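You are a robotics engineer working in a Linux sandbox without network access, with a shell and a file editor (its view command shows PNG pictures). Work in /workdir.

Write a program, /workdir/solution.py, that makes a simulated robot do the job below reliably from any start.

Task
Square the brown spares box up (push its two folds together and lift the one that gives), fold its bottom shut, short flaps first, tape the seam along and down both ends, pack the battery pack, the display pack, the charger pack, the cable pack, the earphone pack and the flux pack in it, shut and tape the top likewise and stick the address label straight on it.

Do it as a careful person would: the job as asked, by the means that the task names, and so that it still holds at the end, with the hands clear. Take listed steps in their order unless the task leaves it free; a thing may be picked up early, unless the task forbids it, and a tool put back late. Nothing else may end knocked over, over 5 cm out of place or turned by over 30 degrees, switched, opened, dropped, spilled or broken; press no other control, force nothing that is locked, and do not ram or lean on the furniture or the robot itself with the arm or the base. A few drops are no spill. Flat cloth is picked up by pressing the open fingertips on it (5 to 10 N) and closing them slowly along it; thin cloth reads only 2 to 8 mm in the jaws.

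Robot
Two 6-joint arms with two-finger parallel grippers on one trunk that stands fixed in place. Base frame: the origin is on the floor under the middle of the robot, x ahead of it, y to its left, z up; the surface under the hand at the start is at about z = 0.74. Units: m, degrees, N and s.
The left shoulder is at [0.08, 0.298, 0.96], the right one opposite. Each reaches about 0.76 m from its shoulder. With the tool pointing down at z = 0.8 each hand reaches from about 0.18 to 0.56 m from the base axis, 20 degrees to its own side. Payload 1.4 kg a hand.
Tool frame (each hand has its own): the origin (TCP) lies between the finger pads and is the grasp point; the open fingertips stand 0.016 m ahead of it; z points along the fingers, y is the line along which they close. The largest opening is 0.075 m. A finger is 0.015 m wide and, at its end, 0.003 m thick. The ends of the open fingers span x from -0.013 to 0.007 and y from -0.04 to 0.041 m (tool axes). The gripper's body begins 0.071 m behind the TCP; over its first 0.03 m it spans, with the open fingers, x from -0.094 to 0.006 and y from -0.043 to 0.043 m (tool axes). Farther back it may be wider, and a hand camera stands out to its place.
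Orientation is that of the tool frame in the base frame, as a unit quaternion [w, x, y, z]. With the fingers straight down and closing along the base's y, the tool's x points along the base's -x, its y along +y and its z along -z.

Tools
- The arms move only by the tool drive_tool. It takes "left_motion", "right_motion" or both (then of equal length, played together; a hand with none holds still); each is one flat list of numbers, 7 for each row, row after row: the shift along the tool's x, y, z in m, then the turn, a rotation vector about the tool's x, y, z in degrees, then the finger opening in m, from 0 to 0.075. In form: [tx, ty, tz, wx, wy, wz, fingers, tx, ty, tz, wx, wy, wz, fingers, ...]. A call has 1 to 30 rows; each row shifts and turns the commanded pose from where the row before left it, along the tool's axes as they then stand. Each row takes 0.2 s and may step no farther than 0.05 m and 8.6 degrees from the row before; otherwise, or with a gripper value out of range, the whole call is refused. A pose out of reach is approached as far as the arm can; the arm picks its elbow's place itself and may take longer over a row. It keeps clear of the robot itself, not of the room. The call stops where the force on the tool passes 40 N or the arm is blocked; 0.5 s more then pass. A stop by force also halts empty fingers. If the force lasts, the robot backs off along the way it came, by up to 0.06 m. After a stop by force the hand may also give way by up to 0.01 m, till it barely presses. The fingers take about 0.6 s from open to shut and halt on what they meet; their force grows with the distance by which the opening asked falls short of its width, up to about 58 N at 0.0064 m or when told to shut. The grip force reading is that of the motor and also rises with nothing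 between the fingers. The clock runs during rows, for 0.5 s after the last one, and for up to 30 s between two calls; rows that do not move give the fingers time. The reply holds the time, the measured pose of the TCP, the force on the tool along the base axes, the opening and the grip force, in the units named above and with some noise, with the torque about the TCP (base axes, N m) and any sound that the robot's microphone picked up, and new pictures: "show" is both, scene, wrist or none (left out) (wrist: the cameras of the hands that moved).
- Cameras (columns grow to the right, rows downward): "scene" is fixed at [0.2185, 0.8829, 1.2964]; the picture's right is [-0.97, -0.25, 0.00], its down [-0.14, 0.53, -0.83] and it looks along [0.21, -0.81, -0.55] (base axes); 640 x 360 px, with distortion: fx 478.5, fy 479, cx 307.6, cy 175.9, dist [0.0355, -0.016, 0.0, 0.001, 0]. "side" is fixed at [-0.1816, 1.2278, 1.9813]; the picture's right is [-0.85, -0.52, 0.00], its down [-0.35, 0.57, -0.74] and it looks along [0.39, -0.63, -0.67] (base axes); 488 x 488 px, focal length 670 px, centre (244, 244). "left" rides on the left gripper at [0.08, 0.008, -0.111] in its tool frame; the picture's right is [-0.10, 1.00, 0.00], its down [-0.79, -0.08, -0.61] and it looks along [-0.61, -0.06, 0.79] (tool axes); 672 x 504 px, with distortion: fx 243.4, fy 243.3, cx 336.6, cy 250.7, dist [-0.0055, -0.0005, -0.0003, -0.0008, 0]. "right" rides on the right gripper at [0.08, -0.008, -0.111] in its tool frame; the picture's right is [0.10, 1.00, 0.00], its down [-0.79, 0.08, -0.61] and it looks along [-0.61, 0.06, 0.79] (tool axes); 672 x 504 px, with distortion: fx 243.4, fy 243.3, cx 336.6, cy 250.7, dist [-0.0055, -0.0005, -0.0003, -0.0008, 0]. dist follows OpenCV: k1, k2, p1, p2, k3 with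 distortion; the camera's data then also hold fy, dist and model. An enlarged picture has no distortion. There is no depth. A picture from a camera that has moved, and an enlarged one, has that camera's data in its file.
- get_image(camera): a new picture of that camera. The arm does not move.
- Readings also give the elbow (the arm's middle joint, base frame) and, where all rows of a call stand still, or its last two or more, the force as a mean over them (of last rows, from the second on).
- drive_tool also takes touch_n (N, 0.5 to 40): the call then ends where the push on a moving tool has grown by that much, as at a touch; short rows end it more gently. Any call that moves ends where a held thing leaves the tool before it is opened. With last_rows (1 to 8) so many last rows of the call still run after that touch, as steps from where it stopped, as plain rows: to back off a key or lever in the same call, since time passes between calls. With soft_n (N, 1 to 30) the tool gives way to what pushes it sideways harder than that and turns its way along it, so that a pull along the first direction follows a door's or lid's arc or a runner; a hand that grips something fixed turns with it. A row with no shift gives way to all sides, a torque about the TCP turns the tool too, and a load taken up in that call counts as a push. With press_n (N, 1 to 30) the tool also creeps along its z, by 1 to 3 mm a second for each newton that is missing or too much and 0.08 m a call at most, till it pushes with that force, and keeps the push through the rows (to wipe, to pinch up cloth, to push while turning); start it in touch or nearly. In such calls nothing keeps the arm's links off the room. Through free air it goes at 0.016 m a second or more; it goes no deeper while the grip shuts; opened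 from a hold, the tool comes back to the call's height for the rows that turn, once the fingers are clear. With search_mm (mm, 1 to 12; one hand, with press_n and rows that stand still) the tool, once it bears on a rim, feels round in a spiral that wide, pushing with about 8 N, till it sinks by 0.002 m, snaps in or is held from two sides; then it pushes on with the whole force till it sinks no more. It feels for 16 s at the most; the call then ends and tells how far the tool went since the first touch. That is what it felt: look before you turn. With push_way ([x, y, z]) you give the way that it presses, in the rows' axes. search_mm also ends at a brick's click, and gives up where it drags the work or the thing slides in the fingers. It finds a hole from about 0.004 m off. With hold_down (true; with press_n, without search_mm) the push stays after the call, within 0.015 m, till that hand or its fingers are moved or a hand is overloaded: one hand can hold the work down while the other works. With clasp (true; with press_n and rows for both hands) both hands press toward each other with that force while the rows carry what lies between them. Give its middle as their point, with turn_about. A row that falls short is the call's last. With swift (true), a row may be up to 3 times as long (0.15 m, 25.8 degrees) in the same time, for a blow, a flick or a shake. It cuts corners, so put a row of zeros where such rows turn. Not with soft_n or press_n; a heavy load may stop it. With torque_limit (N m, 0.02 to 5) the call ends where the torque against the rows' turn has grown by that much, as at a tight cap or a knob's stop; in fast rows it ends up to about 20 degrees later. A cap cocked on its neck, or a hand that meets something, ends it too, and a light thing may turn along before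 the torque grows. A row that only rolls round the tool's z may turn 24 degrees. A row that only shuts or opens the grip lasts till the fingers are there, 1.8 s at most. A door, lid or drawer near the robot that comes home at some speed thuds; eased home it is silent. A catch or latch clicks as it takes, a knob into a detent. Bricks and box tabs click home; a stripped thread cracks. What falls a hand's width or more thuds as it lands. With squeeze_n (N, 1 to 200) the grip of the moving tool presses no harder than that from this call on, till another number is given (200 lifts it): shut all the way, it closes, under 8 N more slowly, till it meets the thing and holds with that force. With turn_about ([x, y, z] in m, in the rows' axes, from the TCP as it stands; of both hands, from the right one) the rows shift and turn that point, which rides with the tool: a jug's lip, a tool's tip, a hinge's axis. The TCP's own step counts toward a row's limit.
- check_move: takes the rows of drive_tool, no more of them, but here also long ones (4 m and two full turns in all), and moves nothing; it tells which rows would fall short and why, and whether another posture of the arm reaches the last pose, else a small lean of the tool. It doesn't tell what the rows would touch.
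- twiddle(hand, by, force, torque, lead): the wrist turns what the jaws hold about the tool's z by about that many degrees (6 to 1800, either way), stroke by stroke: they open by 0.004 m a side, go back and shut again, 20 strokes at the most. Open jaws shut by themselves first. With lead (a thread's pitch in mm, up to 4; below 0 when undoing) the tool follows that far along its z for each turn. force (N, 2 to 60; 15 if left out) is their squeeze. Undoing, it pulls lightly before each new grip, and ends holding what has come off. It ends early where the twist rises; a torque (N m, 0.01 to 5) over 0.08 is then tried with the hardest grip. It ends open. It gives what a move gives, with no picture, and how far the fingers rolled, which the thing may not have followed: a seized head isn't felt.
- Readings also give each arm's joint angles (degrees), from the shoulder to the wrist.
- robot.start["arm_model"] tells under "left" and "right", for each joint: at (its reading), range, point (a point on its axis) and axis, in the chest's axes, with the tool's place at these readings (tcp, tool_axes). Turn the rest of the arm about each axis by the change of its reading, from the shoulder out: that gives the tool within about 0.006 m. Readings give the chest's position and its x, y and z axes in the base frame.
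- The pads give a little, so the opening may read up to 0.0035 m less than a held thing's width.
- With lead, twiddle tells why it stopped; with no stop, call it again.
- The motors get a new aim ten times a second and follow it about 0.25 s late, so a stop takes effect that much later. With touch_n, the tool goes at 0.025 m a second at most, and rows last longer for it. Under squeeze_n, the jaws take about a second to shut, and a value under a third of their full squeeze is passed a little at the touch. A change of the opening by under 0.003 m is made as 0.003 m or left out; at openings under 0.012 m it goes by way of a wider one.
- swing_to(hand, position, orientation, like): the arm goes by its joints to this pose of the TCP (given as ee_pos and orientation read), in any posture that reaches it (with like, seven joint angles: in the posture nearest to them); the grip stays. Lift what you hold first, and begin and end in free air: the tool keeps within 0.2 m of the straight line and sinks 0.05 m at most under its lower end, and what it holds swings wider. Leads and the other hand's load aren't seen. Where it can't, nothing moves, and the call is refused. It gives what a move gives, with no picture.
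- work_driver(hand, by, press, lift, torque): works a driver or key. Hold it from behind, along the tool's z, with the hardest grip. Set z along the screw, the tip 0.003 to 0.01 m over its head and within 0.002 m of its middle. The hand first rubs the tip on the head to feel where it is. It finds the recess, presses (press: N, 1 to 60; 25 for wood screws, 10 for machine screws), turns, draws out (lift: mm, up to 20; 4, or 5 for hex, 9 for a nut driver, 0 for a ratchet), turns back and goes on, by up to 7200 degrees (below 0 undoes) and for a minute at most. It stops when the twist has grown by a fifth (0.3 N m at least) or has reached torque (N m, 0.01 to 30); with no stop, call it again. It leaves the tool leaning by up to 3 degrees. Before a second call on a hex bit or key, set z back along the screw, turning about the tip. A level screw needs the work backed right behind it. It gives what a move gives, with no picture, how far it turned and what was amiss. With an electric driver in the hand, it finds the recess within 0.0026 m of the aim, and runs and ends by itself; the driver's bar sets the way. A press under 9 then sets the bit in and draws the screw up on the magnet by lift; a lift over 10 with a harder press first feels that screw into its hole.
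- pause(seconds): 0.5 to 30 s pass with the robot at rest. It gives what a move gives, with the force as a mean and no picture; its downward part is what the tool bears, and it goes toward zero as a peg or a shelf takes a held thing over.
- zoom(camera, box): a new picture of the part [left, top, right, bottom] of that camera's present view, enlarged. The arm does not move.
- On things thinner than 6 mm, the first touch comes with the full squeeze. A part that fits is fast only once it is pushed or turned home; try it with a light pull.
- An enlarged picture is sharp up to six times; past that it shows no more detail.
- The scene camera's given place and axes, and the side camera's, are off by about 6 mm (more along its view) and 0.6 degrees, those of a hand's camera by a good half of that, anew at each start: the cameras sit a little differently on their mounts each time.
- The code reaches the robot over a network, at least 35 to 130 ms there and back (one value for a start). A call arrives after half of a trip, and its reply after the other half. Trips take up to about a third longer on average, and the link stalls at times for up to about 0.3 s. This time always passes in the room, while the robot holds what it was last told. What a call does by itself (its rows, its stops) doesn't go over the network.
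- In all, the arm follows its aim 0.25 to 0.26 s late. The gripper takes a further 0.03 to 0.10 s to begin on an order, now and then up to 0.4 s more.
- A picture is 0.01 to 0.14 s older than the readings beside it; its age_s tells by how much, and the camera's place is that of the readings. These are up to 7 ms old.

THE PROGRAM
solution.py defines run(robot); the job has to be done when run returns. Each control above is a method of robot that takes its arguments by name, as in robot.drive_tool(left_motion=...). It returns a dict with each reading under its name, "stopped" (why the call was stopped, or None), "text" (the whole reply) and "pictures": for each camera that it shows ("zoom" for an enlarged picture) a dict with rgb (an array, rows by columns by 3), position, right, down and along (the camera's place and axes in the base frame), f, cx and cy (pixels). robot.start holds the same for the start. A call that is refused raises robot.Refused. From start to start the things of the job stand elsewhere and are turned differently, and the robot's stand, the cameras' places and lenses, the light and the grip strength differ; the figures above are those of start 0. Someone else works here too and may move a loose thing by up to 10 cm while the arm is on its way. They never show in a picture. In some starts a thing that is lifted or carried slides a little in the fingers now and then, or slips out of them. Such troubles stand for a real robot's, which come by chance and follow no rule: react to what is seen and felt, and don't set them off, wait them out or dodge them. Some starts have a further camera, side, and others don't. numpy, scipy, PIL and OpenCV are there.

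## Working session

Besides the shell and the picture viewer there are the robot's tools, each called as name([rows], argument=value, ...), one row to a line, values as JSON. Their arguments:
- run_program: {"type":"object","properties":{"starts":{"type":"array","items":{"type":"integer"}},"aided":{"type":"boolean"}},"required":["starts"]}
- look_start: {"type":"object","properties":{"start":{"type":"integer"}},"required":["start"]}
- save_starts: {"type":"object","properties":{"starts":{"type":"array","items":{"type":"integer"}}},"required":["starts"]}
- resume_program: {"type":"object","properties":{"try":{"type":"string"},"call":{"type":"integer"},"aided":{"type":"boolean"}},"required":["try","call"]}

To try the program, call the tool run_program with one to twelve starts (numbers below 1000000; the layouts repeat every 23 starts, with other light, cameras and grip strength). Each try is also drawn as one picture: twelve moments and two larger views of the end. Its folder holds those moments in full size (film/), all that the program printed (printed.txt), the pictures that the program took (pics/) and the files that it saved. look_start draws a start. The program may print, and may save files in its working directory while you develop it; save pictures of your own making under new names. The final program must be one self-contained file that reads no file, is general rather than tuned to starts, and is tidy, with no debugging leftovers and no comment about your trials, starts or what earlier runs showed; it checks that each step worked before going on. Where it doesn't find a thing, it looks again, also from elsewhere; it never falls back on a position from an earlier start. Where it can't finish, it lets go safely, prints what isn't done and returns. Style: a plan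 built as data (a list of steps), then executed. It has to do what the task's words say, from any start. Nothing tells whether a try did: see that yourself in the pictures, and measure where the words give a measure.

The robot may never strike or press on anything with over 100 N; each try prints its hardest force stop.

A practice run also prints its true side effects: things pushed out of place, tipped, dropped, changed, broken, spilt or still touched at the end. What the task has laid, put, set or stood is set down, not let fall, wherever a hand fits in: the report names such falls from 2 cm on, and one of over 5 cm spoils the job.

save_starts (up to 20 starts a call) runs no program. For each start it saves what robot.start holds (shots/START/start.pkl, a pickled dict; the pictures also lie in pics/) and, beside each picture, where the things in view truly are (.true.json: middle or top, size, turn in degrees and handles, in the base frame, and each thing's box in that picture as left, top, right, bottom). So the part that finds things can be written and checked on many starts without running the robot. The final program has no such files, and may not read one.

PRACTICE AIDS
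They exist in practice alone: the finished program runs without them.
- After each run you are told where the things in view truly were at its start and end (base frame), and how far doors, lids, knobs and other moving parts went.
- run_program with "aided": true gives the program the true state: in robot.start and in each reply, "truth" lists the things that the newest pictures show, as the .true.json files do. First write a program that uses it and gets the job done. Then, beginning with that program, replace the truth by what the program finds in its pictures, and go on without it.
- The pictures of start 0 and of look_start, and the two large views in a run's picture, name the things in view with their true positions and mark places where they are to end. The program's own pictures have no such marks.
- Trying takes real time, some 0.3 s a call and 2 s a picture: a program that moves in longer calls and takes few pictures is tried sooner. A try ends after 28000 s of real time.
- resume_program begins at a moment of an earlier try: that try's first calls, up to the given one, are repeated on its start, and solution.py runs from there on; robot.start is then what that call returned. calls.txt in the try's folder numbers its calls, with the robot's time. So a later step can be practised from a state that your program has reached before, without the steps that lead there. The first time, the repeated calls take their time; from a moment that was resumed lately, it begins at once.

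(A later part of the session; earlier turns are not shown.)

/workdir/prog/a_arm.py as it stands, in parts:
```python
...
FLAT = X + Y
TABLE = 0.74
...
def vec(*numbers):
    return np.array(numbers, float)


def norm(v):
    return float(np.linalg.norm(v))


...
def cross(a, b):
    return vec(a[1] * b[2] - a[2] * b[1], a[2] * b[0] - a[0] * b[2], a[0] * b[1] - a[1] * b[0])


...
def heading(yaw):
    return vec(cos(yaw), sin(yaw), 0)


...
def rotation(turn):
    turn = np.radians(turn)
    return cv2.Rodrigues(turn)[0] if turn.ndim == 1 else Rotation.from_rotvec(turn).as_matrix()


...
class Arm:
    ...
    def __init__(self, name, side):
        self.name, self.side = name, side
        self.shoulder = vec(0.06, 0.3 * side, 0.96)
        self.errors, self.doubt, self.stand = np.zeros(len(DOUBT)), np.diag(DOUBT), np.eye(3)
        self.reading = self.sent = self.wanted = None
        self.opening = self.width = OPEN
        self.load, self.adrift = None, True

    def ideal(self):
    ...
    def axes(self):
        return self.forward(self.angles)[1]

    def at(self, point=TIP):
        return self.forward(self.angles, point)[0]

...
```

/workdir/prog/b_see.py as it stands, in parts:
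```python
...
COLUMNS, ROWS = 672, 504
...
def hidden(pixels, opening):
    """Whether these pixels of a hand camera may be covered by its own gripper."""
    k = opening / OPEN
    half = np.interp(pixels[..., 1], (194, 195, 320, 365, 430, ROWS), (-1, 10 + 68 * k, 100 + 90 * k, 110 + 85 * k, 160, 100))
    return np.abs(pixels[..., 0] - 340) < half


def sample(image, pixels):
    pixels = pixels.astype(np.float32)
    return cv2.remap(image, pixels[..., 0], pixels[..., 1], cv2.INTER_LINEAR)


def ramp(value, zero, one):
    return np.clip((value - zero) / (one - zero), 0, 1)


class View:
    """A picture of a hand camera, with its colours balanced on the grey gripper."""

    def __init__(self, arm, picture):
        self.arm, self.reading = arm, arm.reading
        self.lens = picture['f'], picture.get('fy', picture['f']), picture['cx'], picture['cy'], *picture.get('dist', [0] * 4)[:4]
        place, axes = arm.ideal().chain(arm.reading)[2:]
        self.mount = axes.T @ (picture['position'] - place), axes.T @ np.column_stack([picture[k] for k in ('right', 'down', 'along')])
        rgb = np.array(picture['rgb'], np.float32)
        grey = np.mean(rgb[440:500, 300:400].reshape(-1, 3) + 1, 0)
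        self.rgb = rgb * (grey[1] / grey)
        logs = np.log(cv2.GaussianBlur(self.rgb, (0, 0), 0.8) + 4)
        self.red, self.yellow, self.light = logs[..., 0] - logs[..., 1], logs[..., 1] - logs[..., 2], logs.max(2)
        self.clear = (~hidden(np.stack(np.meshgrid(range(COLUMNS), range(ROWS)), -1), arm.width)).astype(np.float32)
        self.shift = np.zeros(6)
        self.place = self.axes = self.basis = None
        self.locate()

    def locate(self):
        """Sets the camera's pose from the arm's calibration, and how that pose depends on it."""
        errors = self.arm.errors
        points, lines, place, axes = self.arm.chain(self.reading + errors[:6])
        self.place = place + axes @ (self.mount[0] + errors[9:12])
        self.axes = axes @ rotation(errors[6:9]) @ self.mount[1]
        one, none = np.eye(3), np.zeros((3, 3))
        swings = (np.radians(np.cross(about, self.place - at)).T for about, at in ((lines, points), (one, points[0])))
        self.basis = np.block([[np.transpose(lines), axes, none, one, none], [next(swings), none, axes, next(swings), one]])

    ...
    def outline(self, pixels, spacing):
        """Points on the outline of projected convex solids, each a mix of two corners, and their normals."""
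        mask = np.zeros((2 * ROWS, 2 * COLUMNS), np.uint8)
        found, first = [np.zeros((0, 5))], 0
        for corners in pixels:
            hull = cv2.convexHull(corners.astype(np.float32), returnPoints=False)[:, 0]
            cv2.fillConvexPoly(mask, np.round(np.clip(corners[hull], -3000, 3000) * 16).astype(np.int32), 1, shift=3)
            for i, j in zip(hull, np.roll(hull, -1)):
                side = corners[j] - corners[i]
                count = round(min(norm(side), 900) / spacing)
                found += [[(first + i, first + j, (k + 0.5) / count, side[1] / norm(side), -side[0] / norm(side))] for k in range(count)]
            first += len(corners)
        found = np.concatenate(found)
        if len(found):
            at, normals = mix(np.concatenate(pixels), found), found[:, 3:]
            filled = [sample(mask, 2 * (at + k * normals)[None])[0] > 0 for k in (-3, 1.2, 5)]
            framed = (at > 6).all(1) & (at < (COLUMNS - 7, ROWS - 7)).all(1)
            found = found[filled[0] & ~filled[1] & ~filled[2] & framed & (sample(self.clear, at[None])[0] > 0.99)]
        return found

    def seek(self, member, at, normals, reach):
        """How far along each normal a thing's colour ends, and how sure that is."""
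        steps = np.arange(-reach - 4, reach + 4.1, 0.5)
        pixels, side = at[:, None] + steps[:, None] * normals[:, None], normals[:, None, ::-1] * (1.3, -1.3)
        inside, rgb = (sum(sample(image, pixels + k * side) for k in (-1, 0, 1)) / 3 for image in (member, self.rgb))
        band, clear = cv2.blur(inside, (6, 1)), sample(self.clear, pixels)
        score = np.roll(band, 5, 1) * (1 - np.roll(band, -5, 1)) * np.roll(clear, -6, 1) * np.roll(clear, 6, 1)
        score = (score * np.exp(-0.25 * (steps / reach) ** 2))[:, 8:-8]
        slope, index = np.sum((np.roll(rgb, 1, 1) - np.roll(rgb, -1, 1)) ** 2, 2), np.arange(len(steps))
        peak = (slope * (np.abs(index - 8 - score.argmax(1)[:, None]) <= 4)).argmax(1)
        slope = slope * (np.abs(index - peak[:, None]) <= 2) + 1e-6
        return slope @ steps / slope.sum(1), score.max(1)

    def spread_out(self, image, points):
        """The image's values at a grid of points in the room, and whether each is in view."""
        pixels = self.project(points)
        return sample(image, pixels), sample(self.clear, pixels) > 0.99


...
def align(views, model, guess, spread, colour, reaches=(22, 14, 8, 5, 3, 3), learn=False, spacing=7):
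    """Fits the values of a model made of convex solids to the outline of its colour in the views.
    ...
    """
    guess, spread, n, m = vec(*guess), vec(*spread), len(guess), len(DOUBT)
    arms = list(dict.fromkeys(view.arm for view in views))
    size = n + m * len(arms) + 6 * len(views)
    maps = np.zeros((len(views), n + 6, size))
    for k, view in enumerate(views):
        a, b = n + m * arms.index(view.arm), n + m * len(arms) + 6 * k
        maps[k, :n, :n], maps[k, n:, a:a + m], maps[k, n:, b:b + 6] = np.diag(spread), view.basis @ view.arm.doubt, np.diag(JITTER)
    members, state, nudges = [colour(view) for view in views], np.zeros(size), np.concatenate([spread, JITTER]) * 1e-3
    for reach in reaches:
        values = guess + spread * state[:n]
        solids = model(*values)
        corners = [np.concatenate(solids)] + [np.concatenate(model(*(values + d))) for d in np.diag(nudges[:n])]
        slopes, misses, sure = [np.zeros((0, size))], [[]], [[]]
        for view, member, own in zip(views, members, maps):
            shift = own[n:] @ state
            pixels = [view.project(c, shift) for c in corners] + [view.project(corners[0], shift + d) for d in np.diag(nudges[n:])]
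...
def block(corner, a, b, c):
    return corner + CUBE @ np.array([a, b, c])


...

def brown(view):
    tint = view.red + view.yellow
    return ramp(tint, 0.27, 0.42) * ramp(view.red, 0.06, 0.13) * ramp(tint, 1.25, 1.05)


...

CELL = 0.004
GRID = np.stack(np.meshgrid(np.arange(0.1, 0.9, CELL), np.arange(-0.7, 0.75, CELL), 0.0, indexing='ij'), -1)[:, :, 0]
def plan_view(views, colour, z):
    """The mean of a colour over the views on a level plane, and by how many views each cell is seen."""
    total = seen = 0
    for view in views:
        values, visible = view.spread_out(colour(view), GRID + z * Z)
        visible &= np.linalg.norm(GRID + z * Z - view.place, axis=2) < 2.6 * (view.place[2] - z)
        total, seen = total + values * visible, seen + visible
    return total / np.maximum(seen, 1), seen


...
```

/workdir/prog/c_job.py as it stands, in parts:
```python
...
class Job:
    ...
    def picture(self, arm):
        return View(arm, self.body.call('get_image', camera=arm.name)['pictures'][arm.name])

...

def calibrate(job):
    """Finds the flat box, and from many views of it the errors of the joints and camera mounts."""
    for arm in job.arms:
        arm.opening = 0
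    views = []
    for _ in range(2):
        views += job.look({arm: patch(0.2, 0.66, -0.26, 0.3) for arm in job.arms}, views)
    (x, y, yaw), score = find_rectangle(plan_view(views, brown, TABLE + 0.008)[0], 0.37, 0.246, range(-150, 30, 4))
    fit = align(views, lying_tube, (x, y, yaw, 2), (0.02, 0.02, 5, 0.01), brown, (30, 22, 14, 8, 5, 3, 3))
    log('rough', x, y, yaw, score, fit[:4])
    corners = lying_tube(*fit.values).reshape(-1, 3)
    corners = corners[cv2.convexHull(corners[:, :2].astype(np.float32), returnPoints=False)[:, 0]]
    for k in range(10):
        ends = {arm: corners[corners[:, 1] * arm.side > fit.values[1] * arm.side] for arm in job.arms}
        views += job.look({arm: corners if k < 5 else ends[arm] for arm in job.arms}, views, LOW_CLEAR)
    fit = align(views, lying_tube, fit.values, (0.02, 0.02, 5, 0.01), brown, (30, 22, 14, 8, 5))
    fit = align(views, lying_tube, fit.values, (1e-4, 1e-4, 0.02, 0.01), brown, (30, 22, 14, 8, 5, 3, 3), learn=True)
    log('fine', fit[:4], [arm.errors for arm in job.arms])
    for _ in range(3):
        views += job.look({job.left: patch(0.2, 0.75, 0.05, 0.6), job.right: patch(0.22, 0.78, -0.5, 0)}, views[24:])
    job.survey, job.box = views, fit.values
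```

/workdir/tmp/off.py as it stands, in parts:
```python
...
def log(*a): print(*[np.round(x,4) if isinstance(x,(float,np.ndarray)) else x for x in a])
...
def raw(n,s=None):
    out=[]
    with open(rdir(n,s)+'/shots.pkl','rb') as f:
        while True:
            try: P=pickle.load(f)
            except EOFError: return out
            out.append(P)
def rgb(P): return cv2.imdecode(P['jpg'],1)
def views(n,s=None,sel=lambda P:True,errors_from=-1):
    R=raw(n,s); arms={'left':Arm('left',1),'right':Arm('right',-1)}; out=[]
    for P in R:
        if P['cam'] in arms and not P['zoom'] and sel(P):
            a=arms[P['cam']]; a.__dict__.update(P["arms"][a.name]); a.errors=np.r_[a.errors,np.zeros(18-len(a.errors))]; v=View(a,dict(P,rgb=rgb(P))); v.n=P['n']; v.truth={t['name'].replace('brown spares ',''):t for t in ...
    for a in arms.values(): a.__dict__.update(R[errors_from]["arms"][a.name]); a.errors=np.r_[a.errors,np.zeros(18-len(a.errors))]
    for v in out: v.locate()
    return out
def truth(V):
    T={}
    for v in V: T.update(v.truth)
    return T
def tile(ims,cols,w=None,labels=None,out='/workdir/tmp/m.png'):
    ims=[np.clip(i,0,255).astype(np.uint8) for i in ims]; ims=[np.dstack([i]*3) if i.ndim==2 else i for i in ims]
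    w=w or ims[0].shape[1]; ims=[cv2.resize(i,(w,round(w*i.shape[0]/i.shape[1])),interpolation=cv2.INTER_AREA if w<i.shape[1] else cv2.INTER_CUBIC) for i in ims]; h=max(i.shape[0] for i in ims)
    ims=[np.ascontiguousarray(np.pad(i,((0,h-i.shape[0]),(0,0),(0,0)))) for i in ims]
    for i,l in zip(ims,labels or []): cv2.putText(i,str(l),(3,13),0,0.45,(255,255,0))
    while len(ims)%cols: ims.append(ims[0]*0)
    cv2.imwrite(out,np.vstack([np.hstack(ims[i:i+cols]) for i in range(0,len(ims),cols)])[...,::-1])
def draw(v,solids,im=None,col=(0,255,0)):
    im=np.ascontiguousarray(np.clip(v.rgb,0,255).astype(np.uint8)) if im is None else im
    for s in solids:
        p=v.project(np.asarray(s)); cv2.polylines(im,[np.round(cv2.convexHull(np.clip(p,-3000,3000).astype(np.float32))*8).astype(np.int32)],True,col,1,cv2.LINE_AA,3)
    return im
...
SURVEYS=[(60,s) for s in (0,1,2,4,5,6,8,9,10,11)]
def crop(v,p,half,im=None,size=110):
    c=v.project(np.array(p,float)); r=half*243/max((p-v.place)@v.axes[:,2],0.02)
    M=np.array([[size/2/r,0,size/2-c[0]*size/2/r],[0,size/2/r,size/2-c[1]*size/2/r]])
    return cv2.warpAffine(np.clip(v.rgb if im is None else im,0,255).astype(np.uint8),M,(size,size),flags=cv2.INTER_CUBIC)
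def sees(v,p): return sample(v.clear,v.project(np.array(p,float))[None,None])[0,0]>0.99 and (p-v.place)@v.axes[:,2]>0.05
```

View /workdir/tmp/m.png

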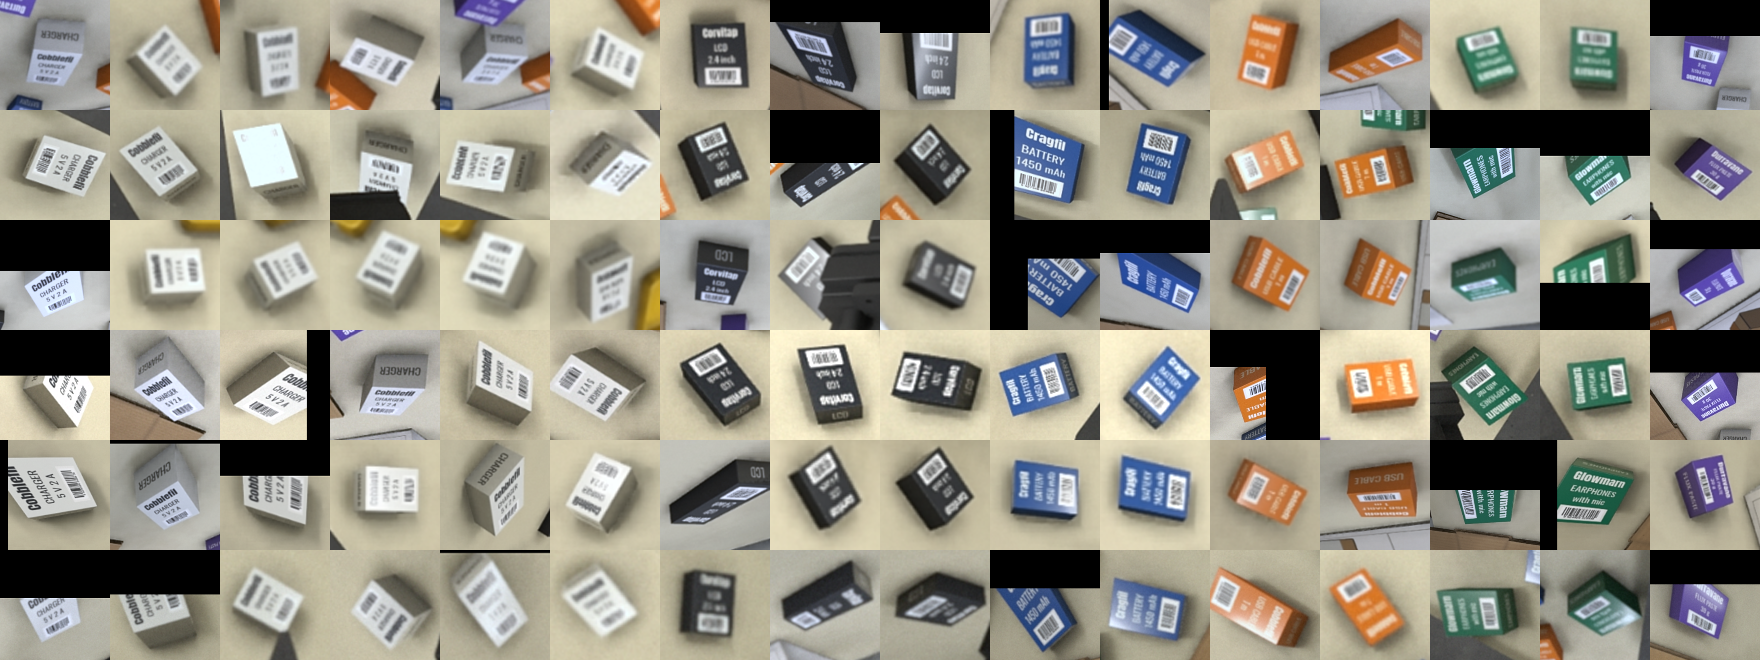

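```bash
cd /workdir && cat > tmp/t.py <<'E'
exec(open('/workdir/tmp/off.py').read())
for r,s in SURVEYS[:7]:
    V=views(r,s)[:30]; R=raw(r,s); T=truth(V); t=T['box']; u=heading(t['yaw']); w=cross(Z,u); c=vec(*t['centre'])+0.075*u
    inside=np.array([c+a*u+b*w+0.008*Z for a in np.linspace(-.16,.16,12) for b in np.linspace(-.1,.1,8)]); ring=np.array([c+a*u+b*w for a in np.linspace(-.22,.22,30) for b in (0.145,0.16)]+[c+a*u+b*w for a in (-.21,.21) for b in np.linspace(-.05,.14,10)])
    for h in ('left','right'):
        o=[]
        for v,P in zip(V,R):
            if v.arm.name!=h: continue
            im=rgb(P).astype(np.float32); row=[]
            for pts in (ring,inside):
                x,ok=v.spread_out(im,pts[None]); L=np.log(np.median(x[ok],0)+4) if ok.sum()>10 else np.full(3,np.nan); row+=[L[0]-L[1],L[1]-L[2],L[1]]
            g=np.log(im[440:500,300:400].reshape(-1,3).mean(0)+1); o.append(row+[g[0]-g[1],g[1]-g[2],g[1]])
        o=np.array(o); o=np.c_[o,o[:,3:6]-o[:,:3]]; print(s,h[0],'table/box/grip/diff',np.nanmedian(o,0).round(2),'sd',(np.nanstd(o,0)*100).round().astype(int))
E
python3 tmp/t.py
```

```text
0 l table/box/grip/diff [ 0.05  0.17  5.13  0.21  0.34  4.66  0.01  0.07  3.69  0.16  0.16 -0.45] sd [ 0  0  7  0  1  5  2  5 42  1  1  4]
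0 r table/box/grip/diff [ 0.01  0.15  5.15  0.18  0.32  4.68 -0.04  0.05  3.51  0.17  0.17 -0.45] sd [ 3  0  9  0  0  7  1  3 34  3  0  9]
1 l table/box/grip/diff [ 0.12  0.18  5.2   0.28  0.35  4.73  0.09  0.05  3.71  0.17  0.17 -0.48] sd [ 0  1  6  0  0  5  2  4 31  0  1  4]
1 r table/box/grip/diff [ 0.09  0.2   5.22  0.26  0.37  4.77  0.06  0.1   3.67  0.16  0.17 -0.46] sd [ 1  1  7  0  1  4  2  4 27  1  1  7]
2 l table/box/grip/diff [ 0.09  0.17  5.24  0.25  0.34  4.78  0.05  0.05  3.77  0.16  0.16 -0.44] sd [ 0  0  5  0  0  6  2  6 40  0  1  2]
2 r table/box/grip/diff [ 0.09  0.19  5.22  0.26  0.35  4.81  0.06  0.09  3.46  0.16  0.17 -0.43] sd [ 0  1  5  0  0  4  1  3 34  1  1  4]
4 l table/box/grip/diff [ 0.03  0.16  5.31  0.19  0.33  4.82 -0.01  0.01  3.7   0.16  0.16 -0.45] sd [ 1  1  9  1  0  6  1  4 36  2  1  7]
4 r table/box/grip/diff [ 0.06  0.2   5.34  0.22  0.36  4.87  0.02  0.1   3.61  0.16  0.16 -0.45] sd [ 7  4 28  1  1  8  1  4 38  6  3 11]
5 l table/box/grip/diff [ 0.06  0.16  5.17  0.22  0.32  4.66  0.02  0.01  3.74  0.16  0.16 -0.5 ] sd [ 0  0  7  0  1  6  1  4 29  0  1  5]
5 r table/box/grip/diff [ 0.05  0.17  5.31  0.21  0.33  4.85  0.    0.05  3.79  0.16  0.16 -0.45] sd [ 1  1  6  1  1  5  1  3 28  1  1  6]
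6 l table/box/grip/diff [ 0.1   0.21  5.13  0.26  0.36  4.64  0.06  0.06  3.72  0.17  0.15 -0.47] sd [ 0  1  4  1  1  6  1  3 31  1  1  5]
6 r table/box/grip/diff [ 0.16  0.23  5.17  0.33  0.4   4.73  0.14  0.14  3.48  0.17  0.17 -0.46] sd [ 0  1  5  0  0  8  1  3 24  0  1  6]
8 l table/box/grip/diff [ 0.03  0.18  5.29  0.19  0.34  4.87 -0.02  0.03  3.9   0.16  0.17 -0.44] sd [ 0  1 10  0  1  9  1  4 33  0  1  7]
8 r table/box/grip/diff [ 0.03  0.15  5.36  0.18  0.32  4.88 -0.02  0.03  3.84  0.16  0.17 -0.45] sd [ 0  0  5  0  0  5  0  2 27  0  1  4]
```

```bash
cd /workdir && python3 - <<'E'
p='prog/b_see.py'; s=open(p).read()
a=s.index("        rgb = np.array(picture['rgb'], np.float32)"); b=s.index("        self.shift = np.zeros(6)")
s=s[:a]+'''        self.rgb = np.array(picture['rgb'], np.uint8)
        self.clear = (~hidden(np.stack(np.meshgrid(range(COLUMNS), range(ROWS)), -1), arm.width)).astype(np.uint8)
'''+s[b:]
s=s.replace('''"""A picture of a hand camera, with its colours balanced on the grey gripper."""''','''"""A picture of a hand camera, and where it was taken."""''')
s=s.replace('''    def locate(self):''','''    def tints(self):
        """How much redder, yellower and lighter than the table each pixel is, as logarithms."""
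        r, g, b = cv2.split(np.log(cv2.GaussianBlur(self.rgb.astype(np.float32), (0, 0), 0.8) + 4))
        return [image - np.float32(cast) for image, cast in zip((r - g, g - b, np.maximum(np.maximum(r, g), b)), self.arm.cast)]

    def locate(self):''')
s=s.replace("sample(self.clear, at[None])[0] > 0.99","sample(self.clear, at[None])[0] > 0").replace("sample(self.clear, pixels) > 0.99","(sample(self.clear, pixels) > 0) & ((points - self.place) @ self.axes[:, 2] > 0.02)")
s=s.replace("sum(sample(image, pixels + k * side) for k in (-1, 0, 1)) / 3","sum(sample(image, pixels + k * side) / np.float32(3) for k in (-1, 0, 1))")
s=s.replace("[colour(view) for view in views], np.zeros(size)","[colour(*view.tints()) for view in views], np.zeros(size)").replace("view.spread_out(colour(view),","view.spread_out(colour(*view.tints()),")
a=s.index("def brown(view)"); b=s.index("CELL = 0.004")
s=s[:a]+'''CARD_TINT = vec(0.163, 0.165, -0.3)


def brown(red, yellow, light):
    return ramp(red + yellow, 0.1, 0.22) * ramp(red, 0.02, 0.09) * ramp(red + yellow, 0.8, 0.6)


def cream(red, yellow, light):
    return ramp(np.hypot(red, yellow), 0.1, 0.05) * ramp(light, -0.8, -0.5)


'''+s[b:]
open(p,'w').write(s)
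p='prog/a_arm.py'; s=open(p).read()
s=s.replace("        self.load, self.adrift = None, True\n","        self.load, self.adrift, self.cast = None, True, np.zeros(3)\n")
open(p,'w').write(s)
p='prog/c_job.py'; s=open(p).read()
s=s.replace('''def calibrate(job):''','''def balance(views, points, tint):
    """Sets each camera's colour cast so that these points, as a rule, have this tint."""
    for arm in {view.arm for view in views}:
        seen = [view.spread_out(cv2.merge(view.tints()), points) for view in views if view.arm is arm]
        arm.cast = arm.cast + np.median(np.concatenate([tints[visible] for tints, visible in seen]), 0) - tint


def calibrate(job):''')
open(p,'w').write(s)
p='tmp/off.py'; s=open(p).read()
s=s.replace("[0,0]>0.99","[0,0]>0")
s+='''
exec(open('/workdir/tmp/lay.py').read().split("\\n",1)[1].split("if __name__")[0].replace('def truth','def truth0').replace('V(','vec(').replace('az(','heading('))
def survey(r,s):
    V=views(r,s)[:30]; T={**truth0(s),**truth(V)}; t=T['box']; u=heading(t['yaw']); w=cross(Z,u); c=vec(*t['centre'])+0.075*u
    for v in V: v.arm.cast=np.zeros(3)
    balance(V,np.array([[c+a*u+b*w+0.008*Z for a in np.linspace(-.16,.16,12) for b in np.linspace(-.1,.1,8)]]),CARD_TINT); return V,T
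'''
open('tmp/off.py','w').write(s)
E
cat > tmp/t.py <<'E'
exec(open('/workdir/tmp/off.py').read())
D={}
for r,s in SURVEYS[:8]:
    V,T=survey(r,s); S={}
    for n in 'battery display charger cable earphone flux'.split():
        t=T[n+' pack']; u=heading(t['yaw']); w=cross(Z,u); a,b,h=t['size']; S[n]=[vec(*t['centre'])+Z*h/2+i*u*a+j*w*b for i in np.linspace(-.35,.35,6) for j in np.linspace(-.38,.38,8)]
    t=T['red tape gun']; G=rotation(Z*t['yaw']); g=vec(*t['centre'])
    S['handle']=[g+G@vec(x,-0.018,0.016) for x in np.linspace(-.14,-.05,20)]; S['hub']=[g+G@(vec(0.039,0.0075,0.027)+0.025*heading(k)) for k in range(0,360,20)]; S['roll']=[g+G@(vec(0.039,0.0075,0.024)+0.047*heading(k)) for k in range(0,360,20)]
    t=T['address label']; G=rotation(Z*t['yaw']); S['label']=[vec(*t['centre'])+G@vec(i,j,0) for i in np.linspace(-.03,.03,6) for j in np.linspace(-.05,.05,8)]
    S['feeder']=[vec(*t['centre'])+G@vec(i,j,0) for i in (-.05,.05) for j in np.linspace(-.01,.07,8)]
    S['table']=[vec(*T['box']['centre'])*FLAT+vec(0.17,y,0.74) for y in np.linspace(-.1,.1,20)]; S['floor']=[vec(0.12,y,0.74) for y in np.linspace(-.3,.3,20)]; S['wall']=[vec(x,-0.6,0.74) for x in np.linspace(.3,.7,20)];  S['board']=[vec(0.85,y,0.74) for y in np.linspace(-.05,.1,20)]
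    for v in V:
        m=cv2.merge(v.tints())
        for n,p in S.items(): x,ok=v.spread_out(m,np.array(p)[None]); D.setdefault(n,[]).append(x[ok])
for n,x in D.items(): x=np.concatenate(x); print(f'{n:9s}',*[np.percentile(x[:,k],(5,25,50,75,95)).round(2) for k in range(3)])
print(T['label feeder'],T['address label'])
E
python3 tmp/t.py
```

```text
battery   [-0.48 -0.28 -0.19 -0.1  -0.04] [-0.65 -0.48 -0.37 -0.25 -0.15] [-0.44 -0.26 -0.14 -0.03  0.12]
display   [-0.07 -0.06 -0.05 -0.04 -0.01] [-0.2  -0.17 -0.15 -0.13 -0.04] [-1.17 -0.82 -0.49 -0.18  0.05]
charger   [-0.06 -0.05 -0.05 -0.04 -0.02] [-0.16 -0.15 -0.14 -0.12 -0.08] [-0.24 -0.01  0.08  0.16  0.25]
cable     [-0.02  0.16  0.29  0.4   0.51] [-0.13  0.07  0.24  0.43  0.76] [-0.11  0.06  0.12  0.18  0.24]
earphone  [-0.72 -0.42 -0.28 -0.16 -0.05] [-0.15 -0.08 -0.03  0.02  0.09] [-0.61 -0.37 -0.21 -0.07  0.13]
flux      [-0.04  0.01  0.05  0.11  0.19] [-0.79 -0.59 -0.42 -0.29 -0.13] [-0.4  -0.22 -0.1  -0.01  0.14]
handle    [0.51 0.67 0.8  0.89 0.98] [-0.12 -0.08 -0.05 -0.03  0.01] [-0.42 -0.33 -0.26 -0.21 -0.14]
hub       [0.39 0.62 0.81 0.93 0.99] [-0.13 -0.08 -0.03  0.02  0.31] [-0.42 -0.3  -0.24 -0.18 -0.1 ]
roll      [0.11 0.28 0.35 0.37 0.56] [0.01 0.21 0.41 0.54 0.61] [-0.56 -0.34 -0.26 -0.19 -0.07]
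label     [-0.06 -0.05 -0.04 -0.04 -0.03] [-0.16 -0.14 -0.13 -0.12 -0.11] [-0.76 -0.2  -0.03  0.06  0.14]
feeder    [-0.11 -0.1  -0.09 -0.06 -0.04] [-0.22 -0.21 -0.19 -0.15 -0.11] [-1.19 -1.07 -0.97 -0.75 -0.07]
table     [-0.01 -0.    0.    0.01  0.16] [-0.04 -0.    0.    0.01  0.17] [-0.5  -0.13  0.02  0.07  0.14]
floor     [-0.06 -0.04 -0.02  0.01  0.04] [-0.18 -0.14 -0.09 -0.05 -0.02] [-2.2  -1.64 -1.43 -1.08 -0.54]
wall      [-0.08 -0.04 -0.04 -0.03  0.23] [-0.17 -0.08 -0.07 -0.06  0.03] [-1.28 -0.53 -0.39 -0.28 -0.12]
board     [-0.03 -0.01 -0.01  0.08  0.3 ] [-0.1  -0.09 -0.08  0.04  0.3 ] [-0.57 -0.37 -0.09  0.01  0.1 ]Traceback (most recent call last):
  File "/workdir/tmp/t.py", line 16, in <module>
    print(T['label feeder'],T['address label'])
          ~^^^^^^^^^^^^^^^^
KeyError: 'label feeder'
```

```bash
cd /workdir && python3 - <<'E'
p='prog/b_see.py'; s=open(p).read()
s=s.replace('''CELL = 0.004''','''def blue(red, yellow, light):
    return ramp(yellow, -0.18, -0.3) * ramp(red, -0.06, -0.14)


def black(red, yellow, light):
    return ramp(light, -0.45, -0.8) * ramp(np.hypot(red + 0.05, yellow + 0.12), 0.25, 0.15)


def white(red, yellow, light):
    return ramp(np.hypot(red + 0.05, yellow + 0.15), 0.1, 0.05) * ramp(light, -0.5, -0.2)


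def orange(red, yellow, light):
    return ramp(red, 0.18, 0.28) * ramp(yellow, 0, 0.15) * ramp(yellow / np.maximum(red, 0.1), 3, 2)


def green(red, yellow, light):
    return ramp(red, -0.1, -0.2) * ramp(yellow, -0.24, -0.14)


def purple(red, yellow, light):
    return ramp(yellow, -0.18, -0.3) * ramp(red, -0.07, -0.01)


def scarlet(red, yellow, light):
    return ramp(red - np.maximum(yellow, 0), 0.15, 0.4)


Pack = namedtuple('Pack', 'width length height colour')
PACKS = {'battery': Pack(0.05, 0.07, 0.022, blue), 'display': Pack(0.05, 0.068, 0.024, black),
         'charger': Pack(0.046, 0.06, 0.036, white), 'cable': Pack(0.042, 0.072, 0.028, orange),
         'earphone': Pack(0.048, 0.056, 0.03, green), 'flux': Pack(0.042, 0.042, 0.032, purple)}


def placed(solids, x, y, yaw, z=TABLE):
    return [solid @ rotation(-yaw * Z) + vec(x, y, z) for solid in solids]


def brick(x0, x1, y0, y1, z0, z1):
    return block(vec(x0, y0, z0), (x1 - x0) * X, (y1 - y0) * Y, (z1 - z0) * Z)


def disc(x, y, radius, z0, z1):
    return np.array([vec(x, y, z) + radius * heading(yaw) for z in (z0, z1) for yaw in range(0, 360, 15)])


def pack_shape(pack):
    """Only the top of the white pack differs enough from the table."""
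    return [brick(-pack.width / 2, pack.width / 2, -pack.length / 2, pack.length / 2, (pack.height - 0.001) * (pack.colour is white), pack.height)]


CELL = 0.004''')
open(p,'w').write(s)
E
cat > tmp/t.py <<'E'
exec(open('/workdir/tmp/off.py').read())
ims=[]
for r,s in SURVEYS[:7]:
    V,T=survey(r,s); t=T['red tape gun']; x,y=t['centre'][:2]
    def gun(x,y,yaw,x0,x1,y0,y1,z0,z1,r,h): return placed([brick(x0,x1,y0,y1,z0,z1),disc(0.039,0.0075,r,h-0.001,h)],x,y,yaw,0.769)
    f=align(V,gun,(x,y,t['yaw'],-.1535,-.035,-.03,-.006,-.016,.016,.036,.027),(.01,.01,3)+(.005,)*8,scarlet,(14,8,5,3,3,3),spacing=4)
    print(s,(f.values[:3]-(x,y,t['yaw'])).round(3),f.values[3:].round(4),round(f.share,2),f.count)
    W=sorted([v for v in V if sees(v,vec(*t['centre']))],key=lambda v:norm(v.place-t['centre']))
    ims+=[crop(v,vec(*t['centre']),0.17,draw(v,gun(*f.values)),260) for v in W[:2]]
    t=T['address label']; x,y=t['centre'][:2]
    def lab(x,y,yaw,a,b,z,d): return placed([brick(-a,a,-b,b,0,0.0003)@rotation(-d*X)],x,y,yaw,z)
    g=align(V,lab,(x,y,t['yaw'],.038,.057,.815,0),(.01,.01,3,.005,.005,.005,5),white,(14,8,5,3,3,3),spacing=4)
    def fe(x,y,yaw,a,b,z): return placed([brick(-a,a,-b,b,0,z)],x,y,yaw)
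    c=vec(x,y,0)+0.026*heading(t['yaw']+90); h=align(V,fe,(*c[:2],t['yaw'],.06,.059,.075),(.01,.01,3,.005,.005,.005),black,(14,8,5,3,3,3),spacing=4)
    print('   ',(g.values[:3]-(x,y,t['yaw'])).round(3),g.values[3:].round(4),round(g.share,2),g.count,'|',(h.values[:3]-(*c[:2],t['yaw'])).round(3),h.values[3:],round(h.share,2))
    W=sorted([v for v in V if sees(v,vec(*t['centre']))],key=lambda v:norm(v.place-t['centre']))
    ims+=[crop(v,vec(*t['centre']),0.1,draw(v,lab(*g.values)+fe(*h.values)),260) for v in W[:1]]
tile(ims,6)
E
python3 tmp/t.py
```

```text
0 [-0.009 -0.004 -0.966] [-0.1503 -0.021  -0.0294 -0.0091 -0.0133  0.0141  0.038   0.0254] 0.91 1911
    [-0.009 -0.007 -0.679] [0.0381 0.0576 0.8155 0.3157] 0.98 546 | [-0.009 -0.008 -0.614] [0.0587 0.0585 0.0729] 0.65
1 [ 0.001  0.006 -0.099] [-0.1494 -0.0205 -0.0293 -0.0098 -0.0139  0.0149  0.0379  0.026 ] 0.92 1813
    [ 0.002  0.003 -0.175] [0.0382 0.0572 0.8156 0.4969] 1.0 531 | [ 0.002  0.003 -0.191] [0.0587 0.0588 0.0735] 0.59
2 [ 0.002 -0.004  0.323] [-0.1511 -0.022  -0.0282 -0.0093 -0.0139  0.0159  0.038   0.0257] 0.92 1136
    [ 0.003 -0.006  0.103] [0.0383 0.0574 0.8164 0.4467] 1.0 528 | [ 0.004 -0.007  0.026] [0.0587 0.0589 0.0733] 0.68
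4 [ 0.003  0.001 -0.363] [-0.1502 -0.0205 -0.0293 -0.0092 -0.014   0.0152  0.0378  0.026 ] 0.92 1824
    [ 0.005 -0.    -0.479] [0.0381 0.0569 0.8168 0.4628] 0.96 524 | [ 0.009 -0.003 -0.598] [0.0588 0.0533 0.0733] 0.75
5 [-0.001  0.005  0.489] [-0.1494 -0.0209 -0.0295 -0.0094 -0.0132  0.0147  0.0381  0.0257] 0.93 2091
    [ 0.001  0.001 -0.054] [0.0384 0.0578 0.8155 0.4282] 0.98 501 | [0.001 0.    0.188] [0.059  0.0594 0.0732] 0.53
6 [-0.006  0.004  0.221] [-0.1495 -0.0209 -0.0286 -0.0096 -0.0131  0.0162  0.0378  0.0276] 0.92 1182
    [-0.002  0.003  0.233] [0.0386 0.0576 0.8162 0.5188] 0.96 321 | [-0.003  0.002  0.256] [0.0588 0.0596 0.0731] 0.7
8 [-0.016 -0.002 -0.71 ] [-0.1504 -0.0207 -0.0302 -0.0093 -0.0124  0.0141  0.038   0.0252] 0.91 1793
    [-0.015 -0.006 -0.662] [0.0383 0.0576 0.8148 0.1343] 1.0 517 | [-0.011 -0.006 -0.634] [0.0591 0.0537 0.0729] 0.64
```

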